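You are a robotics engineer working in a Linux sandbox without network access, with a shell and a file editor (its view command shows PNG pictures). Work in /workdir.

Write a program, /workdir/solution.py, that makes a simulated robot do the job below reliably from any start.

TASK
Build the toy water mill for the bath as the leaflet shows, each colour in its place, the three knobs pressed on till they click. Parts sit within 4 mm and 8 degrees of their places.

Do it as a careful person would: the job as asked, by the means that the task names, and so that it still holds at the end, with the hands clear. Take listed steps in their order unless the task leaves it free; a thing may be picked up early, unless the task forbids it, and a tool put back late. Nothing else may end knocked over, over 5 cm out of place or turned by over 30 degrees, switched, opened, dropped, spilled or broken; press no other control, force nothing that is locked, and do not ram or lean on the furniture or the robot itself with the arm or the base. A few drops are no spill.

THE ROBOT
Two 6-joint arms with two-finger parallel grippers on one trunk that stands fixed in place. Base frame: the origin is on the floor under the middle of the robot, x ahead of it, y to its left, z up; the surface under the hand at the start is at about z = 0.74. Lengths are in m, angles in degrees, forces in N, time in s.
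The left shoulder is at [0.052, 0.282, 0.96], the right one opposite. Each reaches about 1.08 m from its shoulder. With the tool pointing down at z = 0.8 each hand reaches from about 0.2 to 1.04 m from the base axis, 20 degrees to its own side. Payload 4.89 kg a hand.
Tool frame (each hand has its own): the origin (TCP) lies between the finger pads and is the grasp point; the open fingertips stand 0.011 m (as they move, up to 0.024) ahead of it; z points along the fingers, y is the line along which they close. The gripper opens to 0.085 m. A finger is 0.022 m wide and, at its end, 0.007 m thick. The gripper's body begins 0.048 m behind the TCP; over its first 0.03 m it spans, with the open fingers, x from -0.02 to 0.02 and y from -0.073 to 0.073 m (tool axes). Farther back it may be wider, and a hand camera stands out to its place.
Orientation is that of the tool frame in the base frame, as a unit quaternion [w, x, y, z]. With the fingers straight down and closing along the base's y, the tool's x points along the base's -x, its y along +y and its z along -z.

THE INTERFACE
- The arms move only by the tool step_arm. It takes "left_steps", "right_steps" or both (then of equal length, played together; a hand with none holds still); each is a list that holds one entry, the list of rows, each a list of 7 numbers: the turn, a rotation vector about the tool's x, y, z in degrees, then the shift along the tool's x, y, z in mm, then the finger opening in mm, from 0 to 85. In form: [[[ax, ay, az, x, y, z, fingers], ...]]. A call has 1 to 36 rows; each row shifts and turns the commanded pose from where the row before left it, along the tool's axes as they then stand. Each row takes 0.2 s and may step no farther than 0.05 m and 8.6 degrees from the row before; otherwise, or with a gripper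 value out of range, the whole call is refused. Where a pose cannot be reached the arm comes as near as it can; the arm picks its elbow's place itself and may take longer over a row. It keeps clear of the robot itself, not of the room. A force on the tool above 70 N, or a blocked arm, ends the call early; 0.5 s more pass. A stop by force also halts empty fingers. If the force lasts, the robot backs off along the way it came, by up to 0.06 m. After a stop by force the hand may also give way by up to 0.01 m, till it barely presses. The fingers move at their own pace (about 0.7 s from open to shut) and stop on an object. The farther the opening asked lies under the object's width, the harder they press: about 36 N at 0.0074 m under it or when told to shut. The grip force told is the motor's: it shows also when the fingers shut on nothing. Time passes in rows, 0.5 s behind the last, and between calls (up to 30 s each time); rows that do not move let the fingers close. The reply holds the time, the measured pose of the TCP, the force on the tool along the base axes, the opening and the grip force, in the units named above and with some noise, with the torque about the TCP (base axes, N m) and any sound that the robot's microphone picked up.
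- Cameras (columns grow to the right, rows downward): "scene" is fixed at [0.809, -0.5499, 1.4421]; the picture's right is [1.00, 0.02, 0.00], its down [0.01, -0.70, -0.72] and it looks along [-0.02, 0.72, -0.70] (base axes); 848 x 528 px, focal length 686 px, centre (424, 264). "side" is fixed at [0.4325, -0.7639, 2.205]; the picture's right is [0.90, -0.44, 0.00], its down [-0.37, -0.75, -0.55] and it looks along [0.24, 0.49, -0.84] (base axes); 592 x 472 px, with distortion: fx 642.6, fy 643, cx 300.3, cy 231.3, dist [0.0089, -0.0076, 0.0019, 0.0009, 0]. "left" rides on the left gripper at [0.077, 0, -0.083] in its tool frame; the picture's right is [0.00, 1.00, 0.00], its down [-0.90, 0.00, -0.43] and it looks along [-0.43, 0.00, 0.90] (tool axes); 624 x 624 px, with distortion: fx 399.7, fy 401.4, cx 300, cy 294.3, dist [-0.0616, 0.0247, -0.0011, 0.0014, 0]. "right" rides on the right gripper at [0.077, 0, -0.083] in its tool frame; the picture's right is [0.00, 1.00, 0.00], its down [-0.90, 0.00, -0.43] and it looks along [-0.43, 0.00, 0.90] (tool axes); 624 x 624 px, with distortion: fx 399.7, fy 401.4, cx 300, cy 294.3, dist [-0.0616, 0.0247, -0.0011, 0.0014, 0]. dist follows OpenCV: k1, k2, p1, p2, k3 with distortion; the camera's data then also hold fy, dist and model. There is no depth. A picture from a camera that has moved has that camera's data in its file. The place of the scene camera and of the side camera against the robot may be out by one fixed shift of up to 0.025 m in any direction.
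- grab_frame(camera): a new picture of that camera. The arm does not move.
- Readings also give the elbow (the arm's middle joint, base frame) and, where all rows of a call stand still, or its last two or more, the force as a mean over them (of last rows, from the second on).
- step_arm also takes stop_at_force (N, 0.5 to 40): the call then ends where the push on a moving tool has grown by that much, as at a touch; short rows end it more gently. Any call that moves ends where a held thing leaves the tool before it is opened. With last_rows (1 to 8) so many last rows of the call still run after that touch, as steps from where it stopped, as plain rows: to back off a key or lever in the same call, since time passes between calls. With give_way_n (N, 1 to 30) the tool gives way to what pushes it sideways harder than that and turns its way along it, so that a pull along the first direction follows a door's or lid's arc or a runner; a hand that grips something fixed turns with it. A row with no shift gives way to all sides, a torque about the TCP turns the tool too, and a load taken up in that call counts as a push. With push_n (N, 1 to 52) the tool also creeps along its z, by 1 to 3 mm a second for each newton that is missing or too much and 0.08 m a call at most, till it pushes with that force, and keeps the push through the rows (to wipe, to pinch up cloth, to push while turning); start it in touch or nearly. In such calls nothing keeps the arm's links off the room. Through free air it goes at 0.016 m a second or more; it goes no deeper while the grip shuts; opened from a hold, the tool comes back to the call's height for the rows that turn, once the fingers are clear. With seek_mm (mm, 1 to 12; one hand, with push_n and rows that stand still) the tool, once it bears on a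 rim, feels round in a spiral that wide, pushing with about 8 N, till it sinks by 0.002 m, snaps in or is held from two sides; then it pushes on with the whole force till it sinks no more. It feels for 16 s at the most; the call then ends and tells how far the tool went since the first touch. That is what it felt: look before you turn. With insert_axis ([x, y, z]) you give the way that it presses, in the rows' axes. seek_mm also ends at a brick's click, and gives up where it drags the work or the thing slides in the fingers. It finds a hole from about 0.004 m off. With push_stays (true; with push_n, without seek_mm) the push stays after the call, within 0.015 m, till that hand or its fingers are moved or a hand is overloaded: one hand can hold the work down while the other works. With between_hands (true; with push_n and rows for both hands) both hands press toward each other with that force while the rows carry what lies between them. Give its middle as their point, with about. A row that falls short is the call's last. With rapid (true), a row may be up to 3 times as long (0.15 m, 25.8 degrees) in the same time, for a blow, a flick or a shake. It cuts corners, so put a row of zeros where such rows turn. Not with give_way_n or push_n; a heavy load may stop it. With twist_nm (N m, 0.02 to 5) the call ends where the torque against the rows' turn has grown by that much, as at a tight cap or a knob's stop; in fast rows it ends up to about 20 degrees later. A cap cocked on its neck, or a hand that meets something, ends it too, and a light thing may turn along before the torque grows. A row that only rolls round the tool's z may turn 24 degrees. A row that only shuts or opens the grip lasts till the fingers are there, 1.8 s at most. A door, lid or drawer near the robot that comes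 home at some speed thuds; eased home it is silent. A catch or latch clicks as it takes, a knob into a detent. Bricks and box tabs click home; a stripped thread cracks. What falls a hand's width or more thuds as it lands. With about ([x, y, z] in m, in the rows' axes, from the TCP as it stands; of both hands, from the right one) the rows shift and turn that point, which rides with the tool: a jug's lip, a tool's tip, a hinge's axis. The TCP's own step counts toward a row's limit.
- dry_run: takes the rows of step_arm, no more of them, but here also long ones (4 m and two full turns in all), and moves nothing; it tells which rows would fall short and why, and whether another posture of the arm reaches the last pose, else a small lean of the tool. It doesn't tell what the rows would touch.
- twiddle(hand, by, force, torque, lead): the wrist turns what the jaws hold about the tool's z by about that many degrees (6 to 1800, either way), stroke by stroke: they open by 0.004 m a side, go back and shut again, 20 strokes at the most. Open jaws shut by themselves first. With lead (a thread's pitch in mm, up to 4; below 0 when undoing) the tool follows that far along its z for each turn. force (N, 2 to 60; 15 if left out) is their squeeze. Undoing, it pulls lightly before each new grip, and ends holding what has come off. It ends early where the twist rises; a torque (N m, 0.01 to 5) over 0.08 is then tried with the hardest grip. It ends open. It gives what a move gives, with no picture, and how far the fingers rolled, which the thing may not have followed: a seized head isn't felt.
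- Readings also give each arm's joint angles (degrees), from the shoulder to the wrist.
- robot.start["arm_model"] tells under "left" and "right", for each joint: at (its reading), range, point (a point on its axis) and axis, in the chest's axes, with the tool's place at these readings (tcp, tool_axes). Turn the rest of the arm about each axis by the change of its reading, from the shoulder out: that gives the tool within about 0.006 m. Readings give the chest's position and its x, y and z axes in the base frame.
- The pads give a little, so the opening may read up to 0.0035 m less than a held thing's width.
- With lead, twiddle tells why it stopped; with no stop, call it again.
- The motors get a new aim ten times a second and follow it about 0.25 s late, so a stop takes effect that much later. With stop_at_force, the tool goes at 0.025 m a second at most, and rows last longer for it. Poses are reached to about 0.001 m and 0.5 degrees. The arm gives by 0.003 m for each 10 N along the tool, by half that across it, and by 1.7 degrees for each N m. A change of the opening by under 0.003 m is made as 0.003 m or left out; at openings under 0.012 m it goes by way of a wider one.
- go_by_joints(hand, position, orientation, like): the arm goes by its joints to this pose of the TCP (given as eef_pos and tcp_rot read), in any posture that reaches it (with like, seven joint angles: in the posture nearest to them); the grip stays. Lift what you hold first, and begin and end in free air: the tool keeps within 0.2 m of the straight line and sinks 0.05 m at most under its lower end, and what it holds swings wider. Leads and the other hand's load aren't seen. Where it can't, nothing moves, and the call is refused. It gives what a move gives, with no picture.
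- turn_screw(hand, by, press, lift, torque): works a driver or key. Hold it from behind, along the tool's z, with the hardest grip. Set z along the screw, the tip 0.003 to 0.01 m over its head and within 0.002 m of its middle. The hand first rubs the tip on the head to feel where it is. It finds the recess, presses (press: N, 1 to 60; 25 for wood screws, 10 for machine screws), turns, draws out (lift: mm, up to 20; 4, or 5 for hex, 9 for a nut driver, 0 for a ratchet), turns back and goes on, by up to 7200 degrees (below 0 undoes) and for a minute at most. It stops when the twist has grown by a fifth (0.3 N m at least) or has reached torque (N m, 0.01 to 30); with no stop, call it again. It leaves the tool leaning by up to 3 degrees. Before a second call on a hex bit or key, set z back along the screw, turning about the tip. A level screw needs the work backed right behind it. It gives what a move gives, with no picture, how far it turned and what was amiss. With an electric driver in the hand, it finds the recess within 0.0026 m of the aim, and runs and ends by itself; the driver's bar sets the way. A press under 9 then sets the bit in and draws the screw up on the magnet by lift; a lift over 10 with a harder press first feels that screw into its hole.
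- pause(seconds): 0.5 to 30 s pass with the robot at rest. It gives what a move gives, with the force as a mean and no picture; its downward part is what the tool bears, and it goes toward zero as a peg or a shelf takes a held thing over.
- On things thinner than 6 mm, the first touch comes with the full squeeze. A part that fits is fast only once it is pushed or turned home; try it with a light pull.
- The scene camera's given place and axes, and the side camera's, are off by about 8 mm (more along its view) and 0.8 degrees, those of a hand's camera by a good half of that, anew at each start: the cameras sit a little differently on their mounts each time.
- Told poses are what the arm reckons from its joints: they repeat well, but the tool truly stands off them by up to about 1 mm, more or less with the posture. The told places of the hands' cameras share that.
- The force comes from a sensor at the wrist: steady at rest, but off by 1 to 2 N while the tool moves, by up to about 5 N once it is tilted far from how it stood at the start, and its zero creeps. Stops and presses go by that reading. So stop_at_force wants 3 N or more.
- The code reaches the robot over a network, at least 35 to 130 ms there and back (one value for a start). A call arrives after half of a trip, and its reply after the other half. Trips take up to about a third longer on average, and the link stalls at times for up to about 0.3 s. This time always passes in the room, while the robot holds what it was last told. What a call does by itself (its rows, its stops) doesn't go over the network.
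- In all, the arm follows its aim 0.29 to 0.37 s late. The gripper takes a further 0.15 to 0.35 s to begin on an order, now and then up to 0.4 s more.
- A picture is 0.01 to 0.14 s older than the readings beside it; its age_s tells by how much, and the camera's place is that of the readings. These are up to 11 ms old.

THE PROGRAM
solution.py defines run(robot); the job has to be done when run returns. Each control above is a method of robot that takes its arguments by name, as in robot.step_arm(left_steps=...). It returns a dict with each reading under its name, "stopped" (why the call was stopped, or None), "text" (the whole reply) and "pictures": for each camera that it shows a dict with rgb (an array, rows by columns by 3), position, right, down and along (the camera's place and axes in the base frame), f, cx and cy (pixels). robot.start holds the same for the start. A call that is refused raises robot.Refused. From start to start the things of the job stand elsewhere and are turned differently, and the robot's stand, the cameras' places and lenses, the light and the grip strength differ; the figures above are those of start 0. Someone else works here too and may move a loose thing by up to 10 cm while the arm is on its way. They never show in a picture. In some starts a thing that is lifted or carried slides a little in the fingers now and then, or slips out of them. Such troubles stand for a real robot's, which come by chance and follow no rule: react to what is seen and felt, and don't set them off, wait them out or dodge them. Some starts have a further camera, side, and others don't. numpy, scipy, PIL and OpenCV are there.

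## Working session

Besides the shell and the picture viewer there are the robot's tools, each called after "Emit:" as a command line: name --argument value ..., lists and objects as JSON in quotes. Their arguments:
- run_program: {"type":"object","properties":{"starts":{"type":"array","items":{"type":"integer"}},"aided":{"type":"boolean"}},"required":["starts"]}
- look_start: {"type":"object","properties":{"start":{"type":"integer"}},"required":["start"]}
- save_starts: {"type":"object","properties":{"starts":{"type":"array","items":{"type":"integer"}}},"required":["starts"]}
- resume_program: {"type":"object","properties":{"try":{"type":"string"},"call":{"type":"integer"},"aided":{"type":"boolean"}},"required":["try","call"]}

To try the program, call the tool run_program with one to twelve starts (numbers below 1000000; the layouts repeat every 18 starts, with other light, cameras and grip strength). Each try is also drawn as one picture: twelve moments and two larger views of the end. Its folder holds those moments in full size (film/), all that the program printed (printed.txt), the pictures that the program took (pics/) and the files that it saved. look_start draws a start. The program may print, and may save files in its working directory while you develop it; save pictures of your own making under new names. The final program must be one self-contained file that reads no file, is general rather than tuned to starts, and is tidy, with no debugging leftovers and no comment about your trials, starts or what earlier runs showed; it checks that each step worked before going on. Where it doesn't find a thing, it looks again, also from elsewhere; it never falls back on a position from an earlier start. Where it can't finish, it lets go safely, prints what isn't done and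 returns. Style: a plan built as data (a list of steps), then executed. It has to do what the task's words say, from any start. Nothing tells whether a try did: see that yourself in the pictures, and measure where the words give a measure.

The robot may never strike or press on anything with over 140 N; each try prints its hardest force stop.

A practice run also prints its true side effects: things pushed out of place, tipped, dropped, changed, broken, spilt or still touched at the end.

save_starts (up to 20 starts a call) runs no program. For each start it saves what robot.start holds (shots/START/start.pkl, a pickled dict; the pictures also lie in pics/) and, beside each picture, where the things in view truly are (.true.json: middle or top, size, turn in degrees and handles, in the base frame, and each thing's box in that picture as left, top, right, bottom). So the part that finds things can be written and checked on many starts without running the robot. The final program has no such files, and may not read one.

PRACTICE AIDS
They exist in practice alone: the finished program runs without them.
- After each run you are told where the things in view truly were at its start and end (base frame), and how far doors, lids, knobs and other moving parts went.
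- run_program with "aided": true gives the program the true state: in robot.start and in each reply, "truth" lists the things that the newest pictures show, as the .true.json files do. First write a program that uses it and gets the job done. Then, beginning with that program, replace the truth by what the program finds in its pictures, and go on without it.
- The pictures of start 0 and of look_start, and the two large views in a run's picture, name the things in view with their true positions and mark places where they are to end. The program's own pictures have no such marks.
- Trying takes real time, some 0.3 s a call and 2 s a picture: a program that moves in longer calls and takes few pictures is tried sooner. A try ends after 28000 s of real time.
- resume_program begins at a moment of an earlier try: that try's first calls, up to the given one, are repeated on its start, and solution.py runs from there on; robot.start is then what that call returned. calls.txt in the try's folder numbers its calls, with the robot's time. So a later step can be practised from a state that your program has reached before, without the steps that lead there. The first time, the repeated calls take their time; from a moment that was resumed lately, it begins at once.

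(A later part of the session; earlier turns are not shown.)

```bash
cd /workdir; head -c 28000 runs/007_start1/out.txt | cut -c1-200
```

```text
SURVEY  real 0
  #1 t4 r n15  [ 520.9 -480.2 1039.5] F [0.1, -0.4, 0.5] w 85.1 
      goal-pose [-0.9  0.2  0.5  0.  -0.   0. ]
  #2 t7 l n10  [710.1 170.1 990. ] F [0.1, 0.7, -0.3] w 85.1 
      goal-pose [-0.1 -0.1  0.   0.  -0.   0. ]
  #3 LOOK left pic 0
  #4 t10 l n10  [ 810.   190.1 1020.8] F [0.7, 0.4, 1.3] w 45.1 
      goal-pose [ 0.   -0.1  -0.8  -0.05 -0.01  0.06]
  #5 LOOK left pic 1
  #6 t14 l n13  [ 810.   390.2 1019.9] F [1.4, -0.1, 0.7] w 85.1 
      goal-pose [ 0.   -0.2   0.1   0.12 -0.13  0.31]
  #7 LOOK left pic 2
  #8 t18 l n10  [700.  430.3 990.3] F [0.4, 0.6, -0.2] w 45.1 
      goal-pose [ 0.   -0.3  -0.3  -0.    0.23  0.11]
  #9 LOOK left pic 3
  #10 t22 l n13  [ 520.3  500.7 1039.8] F [0.5, 0.8, -0.2] w 45.1 
      goal-pose [-0.3  -0.7   0.2  -0.11  0.23  0.11]
  #11 t26 r n20  [ 700.1 -130.5  990.3] F [-0.4, -0.3, -0.1] w 85.1 
      goal-pose [-0.1   0.5  -0.3  -0.   -0.    0.11]
  #12 LOOK right pic 4
  #13 t30 r n10  [ 810.1 -150.2 1020.8] F [-0.8, 0.0, 0.4] w 45.1 
      goal-pose [-0.1   0.2  -0.8   0.14 -0.03 -0.1 ]
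  #14 LOOK right pic 5
  #15 t34 r n12  [ 799.7  -30.6 1020.2] F [1.2, 0.4, 0.9] w 85.1 
      goal-pose [ 0.3   0.6  -0.2   0.18  0.02 -0.08]
  #16 LOOK right pic 6
    find base ('1043/1085', array([883.3, 160.4, 767.8]), array([ 0., -0.,  1.]), 'true-est [ 0.67 -0.4   0.21] tilt 0 yaw -89.0')
    find long bridge ('513/540', array([664.9, 157.9, 765. ]), array([-0., -0.,  1.]), 'true-est [0.11 0.11 0.02] tilt 0 yaw -83.0')
    find short bridge ('224/229', array([680.2, -72. , 743.7]), array([ 0., -0.,  1.]), 'true-est [ 0.76 -0.04  0.32] tilt 0 yaw -105.0')
    find purple pillar ('268/268', array([887.7, 442.6, 793.7]), array([-0.,  0.,  1.]), 'true-est [ 0.34 -0.63  0.28] tilt 0 yaw -60.0')
    find orange pillar ('213/213', array([989.4, 356.1, 788.9]), array([0., 0., 1.]), 'true-est [ 0.55 -0.09  0.14] tilt 0 yaw -73.0')
    find orange pillar ('235/235', array([872.4, 326. , 788.8]), array([0., 0., 1.]), 'true-est [ 0.57 -0.03  0.22] tilt 0 yaw -97.0')
    find green pillar ('340/342', array([830.1, -37.8, 785.7]), array([ 0., -0.,  1.]), 'true-est [-0.09 -0.21  0.25] tilt 0 yaw -103.0')
    find green pillar ('274/277', array([935.3, -21.4, 786.3]), array([-0.,  0.,  1.]), 'true-est [-0.28  0.37 -0.27] tilt 0 yaw -117.0')
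    find red wheel ('115/115', array([785.7, 461.1, 765.6]), array([ 0., -0.,  1.]), 'true-est [ 0.33 -0.12  0.45] tilt 0 yaw -85.0')
    find yellow wheel ('54/56', array([652.8, 339.6, 765.3]), array([-0., -0.,  1.]), 'true-est [ 0.19 -0.57  0.69] tilt 0 yaw -100.0')
    find pink wheel ('149/159', array([917.5, -95.6, 764.9]), array([-0.,  0.,  1.]), 'true-est [-0.45  0.55  1.12] tilt 0 yaw -108.0')
    find large funnel ('155/155', array([786.9, 351.9, 762. ]), array([-0.,  0.,  1.]), 'true-est [ 0.08  0.07 -0.03] tilt 0 yaw -70.0')
    find small funnel ('101/110', array([ 823.3, -150.2,  757.8]), array([ 0., -0.,  1.]), 'true-est [0.74 0.19 0.2 ] tilt 0 yaw -73.0')
    find buoy ('185/186', array([786.6,  53. , 763. ]), array([ 0., -0.,  1.]), 'true-est [ 0.41 -0.04 -0.02] tilt 0 yaw -96.0')
    find spinner ('182/209', array([766.9, -30. , 746.4]), array([0., 0., 1.]), 'true-est [ 0.06 -0.02  0.58] tilt 0 yaw -91.0')
    find sieve ('60/60', array([651.3, 439.7, 753. ]), array([-0.,  0.,  1.]), 'true-est [ 0.66 -0.66 -0.01] tilt 0 yaw -56.0')
    find red knob ('103/103', array([735.7, 227.7, 750.5]), array([ 0., -0.,  1.]), '')
    find white knob ('134/146', array([765.4, 131.3, 750.6]), array([-0.,  0.,  1.]), '')
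    find white knob ('94/112', array([761.5, 187.9, 750.4]), array([-0., -0.,  1.]), '')
PERFORM red wheel real 38
TAKE red wheel left cost 0.5 bite 12 real 40
  #17 t53 r n24  [ 520.2 -480.8 1040.6] F [0.2, -0.6, -0.5] w 85.1 
      goal-pose [-0.2   0.8  -0.6   0.   -0.11 -0.11]
  #18 t57 l n17  [784.5 461.6 875.8] F [0.5, 0.3, 0.4] w 70.3 
      goal-pose [ 0.18 -0.57 -0.03 -0.12 -0.05 -0.03]
  #19 LOOK left pic 7
    fit red wheel v1 93/94 cov 0.96 at [786.3 461.1 765.5] d [0.65 0.02 0.04 0.   0.   0.05] sd [0.2  0.07 0.38] true-est [-0.32 -0.13  0.52] tilt 0 yaw -85.0
  #20 t63 l n6 6 [784.7 461.8 772.9] F [0.2, 0.3, 1.0] w 70.3 
      goal-pose [ 0.63 -0.76  0.13 -0.12 -0.05  0.02]
  #21 LOOK left pic 8
    fit red wheel v1 138/139 cov 0.88 at [786.6 461.1 765.6] d [ 0.27 -0.02  0.11  0.01  0.02  0.05] sd [0.26 0.05 0.23] true-est [-0.6  -0.12  0.41] tilt 0 yaw -85.0
  #22 t64 l n1  [784.7 461.8 773.1] F [0.6, 0.3, 1.0] w 57.7 
INSERT  real 59
  #23 t67 l n10  [784.7 461.7 890.4] F [0.4, 0.3, -0.1] w 57.7 
      goal-pose [ 0.63 -0.66  0.26 -0.23 -0.05  0.01]
  #24 t71 l n15  [880.2 210.6 890.1] F [0.2, 0.2, 0.2] w 58.0 
      goal-pose [ 0.48 -0.24  0.55  0.07  0.11 -0.2 ]
  #25 LOOK left pic 9
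    fit red wheel v1 110/112 cov 0.87 at [881.  210.6 877.7] d [-1.03 -0.05 -5.09 -0.05 -1.14 -0.  ] sd [0.25 0.06 0.29] true-est [ 1.    0.42 -0.7 ] tilt 2 yaw -89.0
    fit base v1 273/273 cov 0.97 at [883.4 160.1 767.9] d [ 0.08 -0.33 -0.06  0.01  0.    0.07] sd [0.14 0.2  0.33] true-est [ 0.59 -0.07  0.06] tilt 0 yaw -89.0
  #26 t74 l n5 6 [881.5 211.1 840.5] F [0.3, 0.6, 0.4] w 58.0 
      goal-pose [ 0.48 -1.05  0.38  0.03  0.11 -0.13]
  #27 LOOK left pic 10
    fit red wheel v1 112/114 cov 0.88 at [882.7 211.1 827.4] d [ 0.63  0.01 -0.7  -0.03 -0.37  0.02] sd [0.24 0.05 0.28] true-est [-0.68 -0.11 -0.39] tilt 1 yaw -89.0
    fit base v2 468/470 cov 0.98 at [883.5 160.2 768. ] d [ 0.14  0.14 -0.03  0.01  0.01 -0.06] sd [0.13 0.2  0.3 ] true-est [ 0.45 -0.2   0.03] tilt 0 yaw -89.0
  #28 t76 l n4  [881.5 211.2 835.7] F [0.5, 0.1, 0.1] w 58.0 
      goal-pose [ 0.12 -1.03 -0.09  0.29  0.02 -0.08]
  #29 t82 l n26 5 [880.  211.1 801.4] F [0.0, -0.3, 3.9] w 58.0 
      goal-pose [ 1.62 -0.93 -0.81  0.41 -0.21 -0.19]
RELEASE  real 81
  #30 t84 l n1  [880.  211.1 799.3] F [0.4, 0.9, 0.6] w 66.1 
  #31 t87 l n10  [879.6 211.1 875. ] F [0.3, 0.1, 0.0] w 66.1 
      goal-pose [ 2.02 -0.93  1.74 -0.05 -0.21 -0.22]
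  #32 LOOK left pic 11
    fit base v1 300/300 cov 0.97 at [883.1 160.4 768. ] d [-0.44  0.17 -0.03  0.02 -0.    0.19] sd [0.14 0.2  0.33] true-est [-0.11 -0.38  0.03] tilt 0 yaw -89.0
    fit red wheel v1 68/84 cov 0.85 at [880.8 210.5 788.5] d [-1.29  0.14 -0.47  6.16 -0.08 -1.92] sd [0.38 0.08 0.7 ] true-est [ 0.19 -0.5  -0.52] tilt 9 yaw -89.0
PERFORM yellow wheel real 86
TAKE yellow wheel left cost 0.5 bite 12 real 86
  #33 t91 l n15  [649.5 340.1 874.5] F [0.6, 0.6, 1.2] w 70.0 
      goal-pose [ 2.33 -0.35  1.27  0.15 -0.03  0.03]
  #34 LOOK left pic 12
    fit yellow wheel v1 97/98 cov 0.82 at [653.3 339.4 765.6] d [ 0.49 -0.13  0.12  0.01 -0.   -0.01] sd [0.2  0.08 0.38] true-est [-0.3  -0.45  0.44] tilt 0 yaw -100.0
  #35 t97 l n6 6 [653.  340.5 772.6] F [0.2, 0.2, 0.2] w 69.7 
      goal-pose [-0.68 -0.88  0.43  0.15 -0.03  0.02]
  #36 LOOK left pic 13
    fit yellow wheel v1 131/140 cov 0.63 at [653.8 339.4 765.6] d [ 0.49 -0.01  0.08 -0.01  0.02  0.21] sd [0.26 0.06 0.23] true-est [-0.79 -0.44  0.36] tilt 0 yaw -100.0
  #37 t99 l n1  [653.  340.5 772.8] F [0.2, 0.2, 0.5] w 57.7 
INSERT  real 98
  #38 t102 l n10  [652.5 340.4 890.3] F [0.9, 0.5, -0.4] w 57.7 
      goal-pose [-0.18 -0.78 -0.    0.15 -0.03  0.02]
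  #39 t106 l n17  [883.7 111.2 890.4] F [0.5, 0.7, 0.1] w 57.7 
      goal-pose [-0.55 -0.84 -0.1  -0.03 -0.09  0.23]
  #40 LOOK left pic 14
    fit yellow wheel v1 108/114 cov 0.74 at [884.8 111.2 883.4] d [ 0.11 -0.03 -0.08 -0.38  0.21 -0.  ] sd [0.23 0.05 0.26] true-est [-0.76 -0.19 -0.36] tilt 0 yaw -89.0
    fit base v1 312/313 cov 0.96 at [883.1 160.7 768.1] d [0.03 0.29 0.11 0.02 0.   0.01] sd [0.13 0.19 0.3 ] true-est [-0.13 -0.67 -0.11] tilt 0 yaw -89.0
  #41 t110 l n5 6 [883.7 111.5 835.5] F [0.4, 0.4, 0.3] w 57.7 
      goal-pose [-0.65 -0.86  0.15  0.23  0.16  0.24]
  #42 LOOK left pic 15
    fit yellow wheel v1 105/115 cov 0.70 at [884.8 111.5 828.5] d [-0.05 -0.02  0.08  0.07  0.13  0.08] sd [0.23 0.05 0.25] true-est [-0.76 -0.5  -0.54] tilt 0 yaw -89.0
    fit base v2 497/499 cov 0.96 at [883.2 160.7 768. ] d [0.1  0.05 0.03 0.01 0.   0.03] sd [0.12 0.2  0.28] true-est [-0.24 -0.72 -0.03] tilt 0 yaw -89.0
  #43 t111 l n4  [883.6 111.2 829.5] F [0.5, 0.1, 0.3] w 57.7 
      goal-pose [-0.38 -0.48 -0.01  0.15  0.03  0.19]
  #44 t117 l n26 5 [883.8 111.7 795. ] F [-0.2, -1.4, 0.4] w 57.7 
      goal-pose [-0.58 -0.98 -0.53  0.16 -0.08  0.07]
RELEASE  real 119
  #45 t119 l n1  [883.8 111.7 795. ] F [0.0, 0.3, 0.5] w 65.5 
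  #46 t122 l n10  [883.8 111.5 878.1] F [0.4, 0.6, 0.4] w 65.5 
      goal-pose [-0.58 -0.78 -0.93  0.16 -0.08  0.07]
  #47 LOOK left pic 16
    fit base v1 322/323 cov 0.97 at [883.  161.3 768.1] d [-0.2   0.54  0.11  0.01 -0.   -0.05] sd [0.13 0.19 0.3 ] true-est [-0.04 -0.26 -0.11] tilt 0 yaw -89.0
    fit yellow wheel v1 86/88 cov 0.84 at [884.  111.5 789. ] d [ 0.01  0.24 -0.11 -0.11  0.01  0.04] sd [0.35 0.06 0.66] true-est [-0.04 -0.51 -0.99] tilt 0 yaw -89.0
PERFORM buoy real 123
TAKE buoy left cost 1.4 bite 8 real 123
  #48 t126 l n10  [787.4  53.9 876.4] F [0.1, 0.4, -0.3] w 39.5 
      goal-pose [-0.81 -0.86 -0.79  0.34 -0.01 -0.2 ]
  #49 LOOK left pic 17
    fit buoy v1 62/62 cov 0.92 at [786.6  53.2 763.5] d [0.05 0.11 0.03 0.   0.02 1.33] sd [0.17 0.07 0.4 ] true-est [ 0.36 -0.16 -0.53] tilt 0 yaw -96.0
  #50 t131 l n6 6 [787.3  53.7 767.8] F [-0.1, 0.0, 0.1] w 39.5 
      goal-pose [-0.66 -0.54 -0.89  0.34 -0.    0.21]
  #51 LOOK left pic 18
    fit buoy v1 91/94 cov 0.84 at [787.4  52.9 763.5] d [ 0.73 -0.25 -0.06 -0.01 -0.02 -0.06] sd [0.29 0.05 0.31] true-est [-0.37  0.1  -0.47] tilt 0 yaw -96.0
  #52 t133 l n1  [787.3  53.7 767.9] F [-0.3, 0.2, -0.1] w 28.0 
INSERT  real 132
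  #53 t136 l n10  [787.1  53.8 886.7] F [0.2, 0.3, -0.3] w 28.0 
      goal-pose [-0.46 -0.64 -0.85  0.34 -0.    0.21]
  #54 t139 l n12  [841.5  73.1 886.4] F [-0.3, 0.0, -0.4] w 28.0 
      goal-pose [-0.76 -0.76 -0.56  0.12 -0.02  0.14]
  #55 LOOK left pic 19
    fit buoy v1 59/64 cov 0.86 at [841.5  73.  882.3] d [-0.04 -0.13  0.19  0.32 -0.    0.  ] sd [0.4  0.05 0.43] true-est [-0.52 -0.01 -0.25] tilt 0 yaw -49.0
    fit base v1 198/199 cov 0.96 at [883.  161.1 768. ] d [-0.04 -0.2   0.   -0.02 -0.   -0.  ] sd [0.2  0.19 0.38] true-est [ 0.   -0.06 -0.  ] tilt 0 yaw -89.0
  #56 t143 l n6 6 [841.5  72.9 808.1] F [0.3, 0.2, 0.3] w 28.0 
      goal-pose [-0.76 -0.6  -0.42 -0.24 -0.02  0.13]
  #57 LOOK left pic 20
    fit buoy v1 51/63 cov 0.82 at [841.4  72.8 803.8] d [-0.13 -0.03 -0.15 -0.19 -0.23 -0.  ] sd [0.4  0.06 0.44] true-est [-0.39 -0.78  0.2 ] tilt 0 yaw -49.0
    fit base v2 329/331 cov 0.90 at [883.1 160.9 768.1] d [ 0.06 -0.11  0.05 -0.02  0.01  0.05] sd [0.2  0.16 0.36] true-est [-0.06  0.05 -0.05] tilt 0 yaw -89.0
  #58 t145 l n4  [841.5  72.8 803. ] F [-0.2, 0.2, 0.3] w 28.0 
      goal-pose [-0.48 -0.63 -1.12 -0.04  0.22  0.18]
  #59 t149 l n17 5 [841.5  72.4 781.8] F [0.1, -0.4, 0.0] w 28.0 
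      goal-pose [-0.48 -0.23 -1.42 -0.04  0.22  0.18]
RELEASE  real 153
  #60 t151 l n1  [841.5  72.4 781.8] F [0.1, -0.4, 0.0] w 36.1 
  #61 t154 l n10  [841.2  72.5 882.6] F [0.0, 0.5, -0.4] w 36.1 
      goal-pose [-0.18 -0.33 -1.34 -0.04  0.22  0.18]
  #62 LOOK left pic 21
    fit base v1 232/232 cov 0.96 at [882.8 160.9 768. ] d [-0.26 -0.01 -0.01 -0.03 -0.   -0.04] sd [0.18 0.18 0.38] true-est [0.2  0.06 0.01] tilt 0 yaw -89.0
    fit buoy v1 47/56 cov 0.65 at [841.   72.1 777.9] d [ 0.45  0.07  0.4  -0.17  0.11 -0.08] sd [0.27 0.28 0.9 ] true-est [-0.01 -0.15  0.07] tilt 0 yaw -49.0
PERFORM left orange pillar real 157
TAKE orange pillar left cost 1.3 bite 12 real 158
  #63 t159 l n17  [986.8 357.1 884.2] F [0.6, 0.4, 0.3] w 32.8 
      goal-pose [-0.53 -1.03 -0.97  0.14  0.06  0.09]
  #64 LOOK left pic 22
    fit orange pillar v1 101/101 cov 0.84 at [989.7 355.9 788.9] d [ 0.3  -0.16 -0.08  0.03 -0.02 -0.63] sd [0.29 0.08 0.37] true-est [0.26 0.07 0.08] tilt 0 yaw -73.0
  #65 t163 l n5 6 [986.8 356.9 811.9] F [0.6, 0.7, 0.4] w 32.8 
      goal-pose [-0.24 -0.95 -0.04  0.08  0.06 -0.09]
  #66 LOOK left pic 23
    fit orange pillar v1 108/137 cov 0.84 at [990.3 355.9 788.5] d [ 0.53 -0.03 -0.46  0.01 -0.04 -0.04] sd [0.33 0.05 0.22] true-est [-0.27  0.1   0.53] tilt 0 yaw -73.0
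  #67 t165 l n1  [986.8 356.9 812.1] F [0.8, 0.6, 0.5] w 21.6 
INSERT  real 168
  #68 t168 l n10  [987.1 356.8 930.7] F [0.4, 0.2, 0.1] w 21.6 
      goal-pose [-0.54 -0.85 -0.26  0.08  0.06 -0.09]
  #69 t172 l n16  [880.7 265.1 930.7] F [0.3, 0.4, 0.0] w 21.6 
      goal-pose [-0.86 -0.84 -0.26  0.09 -0.13  0.09]
  #70 LOOK left pic 24
    fit orange pillar v1 82/100 cov 0.63 at [881.6 261.9 907.5] d [-0.01  0.08  0.21 -0.2   0.27 -0.02] sd [0.42 0.06 0.39] true-est [-0.63  0.13  0.53] tilt 0 yaw -147.0
    fit base v1 209/214 cov 0.93 at [883.5 162.4 767.9] d [ 0.72  1.41 -0.07  0.    0.01 -0.04] sd [0.13 0.21 0.38] true-est [-0.51 -1.35  0.07] tilt 0 yaw -89.0
  #71 t177 l n6 6 [881.6 266.2 852.3] F [-0.4, 0.5, 0.4] w 21.6 
      goal-pose [-1.06 -0.72 -0.13  0.09  0.07  0.09]
  #72 LOOK left pic 25
    fit orange pillar v1 74/100 cov 0.58 at [882.7 263.3 829.2] d [-0.05  0.24  0.17 -0.36 -0.13  0.  ] sd [0.41 0.07 0.39] true-est [ 0.35 -0.29 -0.23] tilt 0 yaw -148.0
    fit base v2 383/402 cov 0.94 at [883.5 162.1 767.9] d [-0.02 -0.27 -0.08 -0.    0.01 -0.01] sd [0.13 0.23 0.33] true-est [-0.5  -1.08  0.08] tilt 0 yaw -89.0
  #73 t178 l n4  [881.2 265.8 845.9] F [0.3, 0.6, 0.3] w 21.6 
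      goal-pose [-0.55 -0.97  0.11 -0.04  0.13  0.07]
  #74 t183 l n17 5 [881.  265.7 826.3] F [0.0, -1.5, 3.6] w 21.6 
      goal-pose [-0.35 -0.87 -1.79  0.12  0.16  0.07]
RELEASE  real 191
  #75 t185 l n1  [881.  265.6 826.4] F [0.1, 0.5, -0.2] w 29.7 
  #76 t188 l n10  [881.4 266.2 897.8] F [0.1, 0.6, 0.0] w 29.7 
      goal-pose [-0.75 -1.37  0.26  0.12  0.16  0.07]
  #77 LOOK left pic 26
    fit base v1 235/243 cov 0.92 at [883.6 162.9 767.9] d [ 0.15  0.85 -0.08  0.02  0.01 -0.21] sd [0.12 0.23 0.36] true-est [ 0.36 -0.93  0.08] tilt 0 yaw -89.0
    fit orange pillar v1 59/98 cov 0.59 at [882.1 262.8 803.6] d [-0.04 -0.08  0.61  0.21  0.02 -0.  ] sd [0.19 0.58 0.77] true-est [-0.07 -0.82 -0.56] tilt 0 yaw -148.0
PERFORM middle orange pillar real 196
TAKE orange pillar left cost 1.3 bite 12 real 197
  #78 t193 l n12  [871.7 328.2 882.7] F [0.3, -0.2, 0.2] w 33.6 
      goal-pose [-0.63 -1.33 -0.09 -0.13 -0.06 -0.  ]
  #79 LOOK left pic 27
    fit orange pillar v1 91/91 cov 0.80 at [872.7 325.9 789. ] d [ 0.23 -0.16 -0.01  0.01 -0.02 -1.36] sd [0.22 0.15 0.37] true-est [0.33 0.14 0.01] tilt 0 yaw -97.0
  #80 t197 l n5 6 [871.6 327.  812. ] F [-0.1, 0.1, 0.4] w 33.6 
      goal-pose [-0.27 -0.26  0.17 -0.19 -0.03 -0.41]
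  #81 LOOK left pic 28
    fit orange pillar v1 105/134 cov 0.75 at [872.7 325.8 788.8] d [-0.   -0.1  -0.15 -0.04  0.   -0.23] sd [0.27 0.17 0.24] true-est [0.34 0.23 0.16] tilt 0 yaw -97.0
  #82 t198 l n1  [871.6 327.1 812.1] F [-0.1, 0.2, 0.3] w 22.1 
INSERT  real 206
  #83 t201 l n10  [871.6 327.4 930.5] F [0.5, 0.3, 0.6] w 16.0 stopped in row 10 (left hand): the held thing left the tool; the commanded pose is now the measured one
      goal-pose [-0.27 -0.66 -0.32 -0.03 -0.19  0.07]
PRINT middle orange pillar: the orange pillar slipped out of the fingers
PERFORM middle orange pillar real 208
SURVEY  real 208
  #84 t205 l n14  [710.1 170.8 990.8] F [-0.2, 1.0, -1.0] w 85.1 
      goal-pose [-0.1  -0.8  -0.8   0.11 -0.23  0.11]
  #85 LOOK left pic 29
  #86 t208 l n10  [ 810.1  190.6 1020.2] F [0.3, 0.6, 0.8] w 45.1 
      goal-pose [-0.1  -0.6  -0.2   0.06 -0.04  0.08]
  #87 LOOK left pic 30
  #88 t212 l n13  [ 811.3  390.6 1019.8] F [1.0, 0.4, 1.0] w 85.1 
      goal-pose [-1.3  -0.6   0.2   0.06 -0.26  0.17]
  #89 LOOK left pic 31
  #90 t216 l n10  [699.8 430.9 990.5] F [0.3, 0.7, -0.3] w 45.1 
      goal-pose [ 0.2  -0.9  -0.5  -0.   -0.    0.11]
  #91 LOOK left pic 32
  #92 t220 l n13  [ 520.1  501.4 1040.9] F [0.5, 0.2, -0.3] w 45.1 
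      goal-pose [-0.1  -1.4  -0.9  -0.   -0.    0.11]
  #93 t224 r n20  [ 699.5 -130.1  990.8] F [0.2, -0.9, 0.0] w 85.1 
      goal-pose [ 0.5   0.1  -0.8   0.   -0.11 -0.23]
  #94 LOOK right pic 33
  #95 t228 r n10  [ 809.3 -150.  1019.5] F [0.3, 0.3, -0.4] w 45.1 
      goal-pose [ 0.7   0.    0.5  -0.   -0.13 -0.01]
  #96 LOOK right pic 34
  #97 t232 r n12  [ 799.3  -30.6 1019.9] F [0.2, -0.4, 0.6] w 85.1 
      goal-pose [ 0.7   0.6   0.1  -0.15 -0.07 -0.14]
  #98 LOOK right pic 35
    fit base v7 978/1000 cov 0.92 at [883.  162.3 767.9] d [-0.61 -0.61 -0.15 -0.    0.    0.01] sd [0.23 0.2  0.29] true-est [ 0.96 -0.32  0.15] tilt 0 yaw -89.0
    fit long bridge v7 506/540 cov 0.93 at [664.9 158.1 765.1] d [-0.03  0.19  0.09  0.02  0.   -0.06] sd [0.11 0.15 0.25] true-est [ 0.14 -0.08 -0.09] tilt 0 yaw -83.0
    fit short bridge v7 224/229 cov 0.96 at [680.2 -71.8 743.8] d [-0.02  0.14 -0.17  0.    0.    0.02] sd [0.17 0.13 0.25] true-est [ 0.78 -0.18  0.17] tilt 0 yaw -105.0
    fit purple pillar v7 271/271 cov 0.75 at [887.8 442.6 793.9] d [ 0.13 -0.03 -0.1   0.01  0.01 -3.87] sd [0.21 0.17 0.27] true-est [ 0.21 -0.59  0.1 ] tilt 0 yaw -60.0
    fit green pillar v7 342/343 cov 0.95 at [830.1 -38.  786.1] d [ 0.03 -0.23 -0.42 -0.02  0.   -2.89] sd [0.14 0.12 0.28] true-est [-0.12  0.02 -0.08] tilt 0 yaw -103.0
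    fit green pillar v7 268/271 cov 0.95 at [935.4 -21.4 786.3] d [ 0.08 -0.06 -0.17 -0.    0.    0.67] sd [0.27 0.14 0.31] true-est [-0.36  0.43 -0.33] tilt 0 yaw -117.0
    fit pink wheel v7 156/170 cov 0.84 at [917.3 -95.5 765.2] d [-0.13  0.06 -0.22  0.   -0.    0.14] sd [0.27 0.16 0.33] true-est [-0.32  0.49  0.78] tilt 0 yaw -108.0
    fit large funnel v7 146/148 cov 0.90 at [787.  351.9 762.3] d [ 0.08 -0.02  0.31  0.01  0.    7.46] sd [0.16 0.14 0.28] true-est [-0.    0.09 -0.31] tilt 0 yaw -70.0
    fit small funnel v7 104/114 cov 0.89 at [ 823.2 -150.3  757.9] d [-0.02 -0.14 -0.1   0.    0.   -4.45] sd [0.19 0.14 0.33] true-est [0.76 0.32 0.1 ] tilt 0 yaw -73.0
    fit spinner v7 180/208 cov 0.68 at [766.8 -29.8 746.6] d [-0.12  0.21 -0.42  0.    0.    0.07] sd [0.13 0.14 0.25] true-est [ 0.18 -0.23  0.42] tilt 0 yaw -91.0
    fit sieve v7 54/54 cov 0.90 at [651.5 439.7 753. ] d [ 0.11  0.05  0.01  0.   -0.    0.45] sd [0.14 0.11 0.4 ] true-est [ 0.54 -0.72 -0.01] tilt 0 yaw -56.0
    fit red knob v7 103/104 cov 0.86 at [735.7 227.9 750.7] d [-0.05  0.2   0.03  0.   -0.   -2.75] sd [0.12 0.14 0.21] 
    fit white knob v7 123/138 cov 0.82 at [765.4 131.4 750.7] d [-0.09  0.11  0.01 -0.   -0.   -4.49] sd [0.13 0.15 0.27] 
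    fit white knob v7 97/114 cov 0.77 at [761.4 188.  750.5] d [-0.07  0.11 -0.17 -0.    0.   -3.24] sd [0.13 0.15 0.26] 
    find orange pillar ('238/238', array([872.8, 327.7, 788.9]), array([ 0., -0.,  1.]), 'true-est [ 0.21 -0.72  0.1 ] tilt 0 yaw -85.0')
TAKE orange pillar left cost 1.2 bite 12 real 237
  #99 t242 r n24  [ 520.8 -481.3 1040.3] F [0.4, -0.1, -1.0] w 85.1 
      goal-pose [-0.8   1.3  -0.3  -0.23 -0.23 -0.34]
  #100 t247 l n21  [870.1 328.1 878.9] F [0.0, 0.6, 0.4] w 33.3 
      goal-pose [ 1.29  0.4   2.34  0.13 -0.18  0.1 ]
  #101 LOOK left pic 36
    fit orange pillar v1 94/97 cov 0.82 at [872.9 327.3 789. ] d [ 0.15 -0.45 -0.05  0.01 -0.03 -1.98] sd [0.23 0.14 0.37] true-est [ 0.07 -0.26  0.05] tilt 0 yaw -85.0
  #102 t251 l n5 6 [871.4 327.9 812.7] F [-0.2, 0.9, 0.3] w 33.3 
      goal-pose [ 0.16  0.19 -0.53  0.13 -0.15  0.02]
  #103 LOOK left pic 37
    fit orange pillar v1 106/133 cov 0.77 at [873.1 327.3 789. ] d [ 0.2   0.01  0.06 -0.03  0.01 -0.29] sd [0.27 0.16 0.23] true-est [-0.13 -0.27 -0.01] tilt 0 yaw -85.0
  #104 t253 l n1  [871.4 327.9 812.8] F [-0.3, 0.8, 0.2] w 21.6 
INSERT  real 252
  #105 t256 l n10  [871.9 327.8 932. ] F [0.0, 0.3, -0.2] w 21.6 
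      goal-pose [-0.34  0.29 -1.29  0.16 -0.04  0.02]
  #106 t260 l n16  [883.3 163.9 931.7] F [0.1, 0.2, -0.1] w 21.6 
      goal-pose [-0.29  0.21 -1.01  0.05 -0.14  0.01]
  #107 LOOK left pic 38
    fit orange pillar v1 55/99 cov 0.59 at [883.3 163.8 907. ] d [-0.02  1.72 -1.03  1.3   0.3  -0.02] sd [0.45 0.07 0.65] true-est [-0.26 -1.85 -5.98] tilt 0 yaw -140.0
    fit base v1 201/202 cov 0.84 at [883.8 163.5 768.1] d [ 0.72  1.22  0.05  0.02 -0.    0.07] sd [0.09 0.71 0.37] true-est [ 0.24 -1.54 -0.05] tilt 0 yaw -89.0
  #108 t264 l n6 6 [883.8 163.7 853.8] F [-0.6, 0.4, -0.3] w 21.6 
      goal-pose [-0.19  0.45 -0.04  0.06  0.07  0.14]
  #109 LOOK left pic 39
    fit orange pillar v1 42/100 cov 0.38 at [884.2 164.3 825.7] d [ 0.27  1.25 -3.38 -1.72 -0.72  0.03] sd [0.43 0.06 0.46] true-est [-0.23 -3.32 -2.71] tilt 1 yaw -140.0
    fit base v2 390/392 cov 0.88 at [883.8 163.7 767.8] d [ 0.08  0.21 -0.22  0.02 -0.01 -0.01] sd [0.09 0.73 0.31] true-est [ 0.16 -1.75  0.22] tilt 0 yaw -89.0
  #110 t266 l n4  [883.7 163.7 847.5] F [-0.1, 1.2, 1.0] w 21.6 
      goal-pose [-0.01  0.66 -0.01 -0.1   0.06  0.13]
  #111 t269 l n17 5 [883.3 164.  833.7] F [-0.6, 0.4, 0.6] w 21.6 stopped in row 13 (left hand): TOUCH
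      goal-pose [ 0.39  0.36 -7.72 -0.02 -0.02  0.14]
  #112 t271 l n5  [883.  164.2 850. ] F [-0.3, 0.5, -0.3] w 21.6 
      goal-pose [0.69 0.16 0.42 0.06 0.06 0.13]
  #113 t272 l n4 6 [883.1 164.  853.3] F [-0.4, 0.7, -0.4] w 21.6 
      goal-pose [0.59 0.36 0.19 0.06 0.06 0.13]
  #114 LOOK left pic 40
    fit orange pillar v1 37/101 cov 0.38 at [883.5 164.8 825.4] d [ 0.27  1.38 -3.22 -1.43 -0.63  0.04] sd [0.44 0.06 0.46] true-est [-0.52 -2.76 -3.37] tilt 1 yaw -140.0
    fit base v2 386/392 cov 0.85 at [883.7 165.3 768. ] d [-0.14  1.56 -0.04  0.01  0.    0.  ] sd [0.09 0.8  0.31] true-est [ 0.29 -3.31  0.04] tilt 0 yaw -89.0
  #115 t274 l n4  [883.3 165.1 847.2] F [-0.6, 0.6, 0.0] w 21.6 
      goal-pose [0.27 0.83 0.47 0.06 0.07 0.14]
  #116 t278 l n17 5 [883.5 164.9 833.6] F [-0.3, 0.4, 1.0] w 21.6 stopped in row 13 (left hand): TOUCH
      goal-pose [ 0.07  1.03 -7.43  0.06  0.07  0.14]
  #117 t279 l n5  [883.4 164.8 850.1] F [-0.4, 0.6, -0.6] w 21.6 
      goal-pose [0.17 1.13 0.54 0.06 0.07 0.14]
  #118 t281 l n4 6 [883.3 164.8 853.4] F [-0.5, 0.1, -0.1] w 21.6 
      goal-pose [0.27 1.13 0.27 0.06 0.07 0.14]
  #119 LOOK left pic 41
    fit orange pillar v1 38/101 cov 0.39 at [883.7 165.5 825.5] d [ 0.24  1.36 -3.23 -1.42 -0.62  0.04] sd [0.43 0.06 0.46] true-est [-0.7  -3.54 -2.46] tilt 1 yaw -140.0
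    fit base v2 388/394 cov 0.87 at [883.8 165.2 767.7] d [ 0.06 -0.12 -0.28  0.02 -0.    0.  ] sd [0.09 0.78 0.32] true-est [ 0.23 -3.19  0.28] tilt 0 yaw -89.0
  #120 t283 l n4  [884.2 165.3 847.5] F [-0.6, 0.5, -0.6] w 21.6 
      goal-pose [ 0.82  0.51 -0.07  0.06  0.07  0.14]
  #121 t286 l n17 5 [884.3 164.7 833.5] F [-0.5, 0.7, 0.3] w 21.6 stopped in row 14 (left hand): TOUCH
      goal-pose [ 0.72  1.11 -7.57  0.06  0.07  0.14]
  #122 t288 l n5  [885.2 165.3 850.7] F [-0.5, 0.6, -0.3] w 21.6 
      goal-pose [-0.18  0.51 -0.19  0.06  0.07  0.14]
  #123 t289 l n4 6 [883.1 164.6 853. ] F [-0.4, 0.7, -0.4] w 21.6 
      goal-pose [0.52 1.21 0.43 0.06 0.07 0.14]
  #124 LOOK left pic 42
    fit orange pillar v1 33/100 cov 0.39 at [883.5 165.4 825.1] d [ 0.23  1.38 -3.23 -1.38 -0.59  0.04] sd [0.43 0.07 0.46] true-est [-0.48 -3.36 -2.06] tilt 1 yaw -140.0
    fit base v2 388/391 cov 0.88 at [884.2 163.9 768. ] d [ 0.42 -1.25  0.01  0.01 -0.02  0.  ] sd [0.1  0.78 0.33] true-est [-0.19 -1.94 -0.01] tilt 0 yaw -89.0
  #125 t291 l n4  [882.7 163.7 847.9] F [0.3, 1.0, 0.6] w 21.6 
      goal-pose [-0.08  0.87 -0.18 -0.03  0.13  0.14]
  #126 t295 l n17 5 [883.1 163.6 833.5] F [0.1, 0.8, 0.7] w 21.6 stopped in row 14 (left hand): TOUCH
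      goal-pose [-0.48  0.97 -7.28  0.05 -0.28  0.09]
  #127 t296 l n5  [882.1 163.2 850.8] F [-0.2, 0.2, -0.7] w 21.6 
      goal-pose [ 0.52  1.37 -0.2   0.22 -0.28  0.01]
  #128 t298 l n4 6 [883.3 164.  853.7] F [-0.3, 0.1, -1.0] w 21.6 
      goal-pose [ 0.72  0.57  0.02  0.22 -0.28  0.01]
  #129 LOOK left pic 43
    fit orange pillar v1 36/101 cov 0.40 at [883.5 164.8 825.9] d [ 0.22  1.46 -3.11 -1.24 -0.75  0.05] sd [0.43 0.06 0.46] true-est [-0.54 -3.8  -2.88] tilt 0 yaw -140.0
    fit base v2 350/397 cov 0.90 at [883.  162.3 768. ] d [-1.17 -1.68  0.03  0.01  0.01 -0.05] sd [0.1  0.77 0.34] true-est [-0.02 -1.26 -0.03] tilt 0 yaw -89.0
  #130 t300 l n4  [882.4 163.4 848.1] F [-0.1, 0.3, -0.7] w 21.6 
      goal-pose [ 0.48  0.88 -0.36  0.22 -0.26 -0.04]
  #131 t303 l n17 5 [882.7 163.4 833.7] F [-0.4, 0.7, 0.8] w 21.6 stopped in row 14 (left hand): TOUCH
      goal-pose [ 0.18  0.88 -7.46  0.06 -0.26 -0.04]
  #132 t305 l n5  [882.7 162.4 850.3] F [-0.6, 0.2, -1.1] w 21.6 
      goal-pose [ 0.18  1.88  0.38  0.22 -0.25  0.12]
  #133 t307 l n4 6 [883.1 161.3 853.5] F [-0.4, 0.4, -0.8] w 21.6 
      goal-pose [-0.22  1.58  0.24  0.22 -0.25  0.12]
  #134 LOOK left pic 44
    fit orange pillar v1 43/101 cov 0.42 at [883.4 162.  825.7] d [ 0.24  1.41 -3.09 -1.26 -0.73  0.05] sd [0.42 0.06 0.46] true-est [-0.35 -3.05 -2.7 ] tilt 0 yaw -140.0
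    fit base v2 335/389 cov 0.88 at [882.9 162.2 768. ] d [-0.1  -0.07  0.01  0.01  0.    0.02] sd [0.1  0.76 0.34] true-est [ 0.08 -1.18 -0.01] tilt 0 yaw -89.0
  #135 t308 l n4  [882.9 160.6 847.9] F [-0.1, 2.2, 2.0] w 21.6 
      goal-pose [-0.12  0.8  -0.18 -0.11 -0.26  0.06]
  #136 t312 l n17 5 [882.7 160.6 833.8] F [-0.1, 1.2, 0.6] w 21.6 stopped in row 14 (left hand): TOUCH
      goal-pose [ 0.08  0.8  -7.58  0.05 -0.26  0.06]
  #137 t314 l n5  [882.5 160.2 851.2] F [0.0, 0.8, -1.1] w 21.6 
      goal-pose [ 0.28  1.2  -0.42  0.22 -0.25  0.14]
  #138 t315 l n4 6 [881.9 161.5 853.6] F [-0.3, 0.1, -0.6] w 21.6 
      goal-pose [ 0.88  1.3   0.12  0.22 -0.25  0.14]
  #139 LOOK left pic 45
    fit orange pillar v1 47/101 cov 0.47 at [882.  163.  826.3] d [ 0.05  2.12 -2.56 -0.32 -0.06  0.  ] sd [0.48 0.06 0.45] true-est [ 0.04 -2.96 -3.33] tilt 3 yaw -140.0
    fit base v2 287/394 cov 0.87 at [882.7 161.3 767.9] d [-0.22 -0.84 -0.06  0.01  0.   -0.05] sd [0.1  0.73 0.34] true-est [ 0.3  -0.34  0.06] tilt 0 yaw -89.0
  #140 t317 l n4  [884.8 160.2 848.4] F [-1.5, 0.7, 0.6] w 21.6 
      goal-pose [ 0.36  1.76 -0.75  0.14 -0.51 -0.05]
  #141 t320 l n17 5 [884.2 160.8 833.8] F [-0.5, 1.6, 0.9] w 21.6 stopped in row 13 (left hand): TOUCH
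      goal-pose [ 0.96  1.16 -7.66  0.06 -0.26 -0.07]
  #142 t322 l n5  [884.9 160.  850.8] F [-0.7, 1.1, -0.5] w 21.6 
      goal-pose [ 0.26  1.96 -0.16  0.22 -0.26 -0.07]
  #143 t324 l n4 6 [882.6 160.3 853.7] F [-0.3, 0.6, -0.7] w 21.6 
      goal-pose [-0.04  1.66 -0.05  0.22 -0.26 -0.07]
  #144 LOOK left pic 46
    fit orange pillar v1 54/100 cov 0.47 at [882.5 162.  826.4] d [-0.12  2.36 -2.55  0.26  0.27 -0.  ] sd [0.42 0.06 0.45] true-est [ 0.51 -3.   -3.44] tilt 3 yaw -140.0
    fit base v2 386/386 cov 0.87 at [884.2 163.5 768. ] d [ 1.49  2.14  0.01  0.01 -0.02  0.04] sd [0.1  0.8  0.33] true-est [-0.19 -2.48 -0.01] tilt 0 yaw -89.0
  #145 t325 l n4  [881.5 162.2 849.5] F [1.2, -1.4, 2.5] w 21.6 
      goal-pose [-0.07  1.91 -1.78  0.37  0.05  0.11]
  #146 t329 l n17 5 [881.5 162.8 833.4] F [0.1, 0.7, 1.1] w 21.6 stopped in row 14 (left hand): TOUCH
      goal-pose [-0.07  1.31 -7.18  0.05 -0.28  0.05]
  #147 t330 l n5  [881.2 162.6 850.3] F [-0.1, 0.4, -0.6] w 21.6 
      goal-pose [ 0.23  1.51  0.41  0.22 -0.28 -0.03]
PRINT middle orange pillar: the middle orange pillar doesn't go into its place
PUT_DOWN  real 370
  #148 t333 l n10  [881.1 162.5 931.9] F [-0.5, 0.7, -0.6] w 21.6 
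      goal-pose [ 0.33  1.61 -0.19  0.22 -0.28 -0.03]
  #149 t337 l n17  [765.5 474.1 933. ] F [-0.8, 0.5, -0.7] w 21.6 
      goal-pose [-0.42  1.71 -1.29  0.05 -0.27 -0.  ]
  #150 LOOK left pic 47
    fit orange pillar v1 78/101 cov 0.64 at [765.8 475.  905.5] d [ 0.24  1.6  -2.75 -0.85 -0.69  0.05] sd [0.41 0.06 0.45] true-est [-0.75 -3.04 -2.54] tilt 1 yaw -140.0
  #151 t343 l n7 6 [764.5 473.5 822. ] F [0.0, 0.1, -0.6] w 21.6 
      goal-pose [0.66 0.31 0.44 0.01 0.02 0.06]
  #152 t345 l n8 4 [764.7 473.7 819.7] F [0.1, 0.5, 0.4] w 21.6 stopped in row 5 (left hand): TOUCH
```

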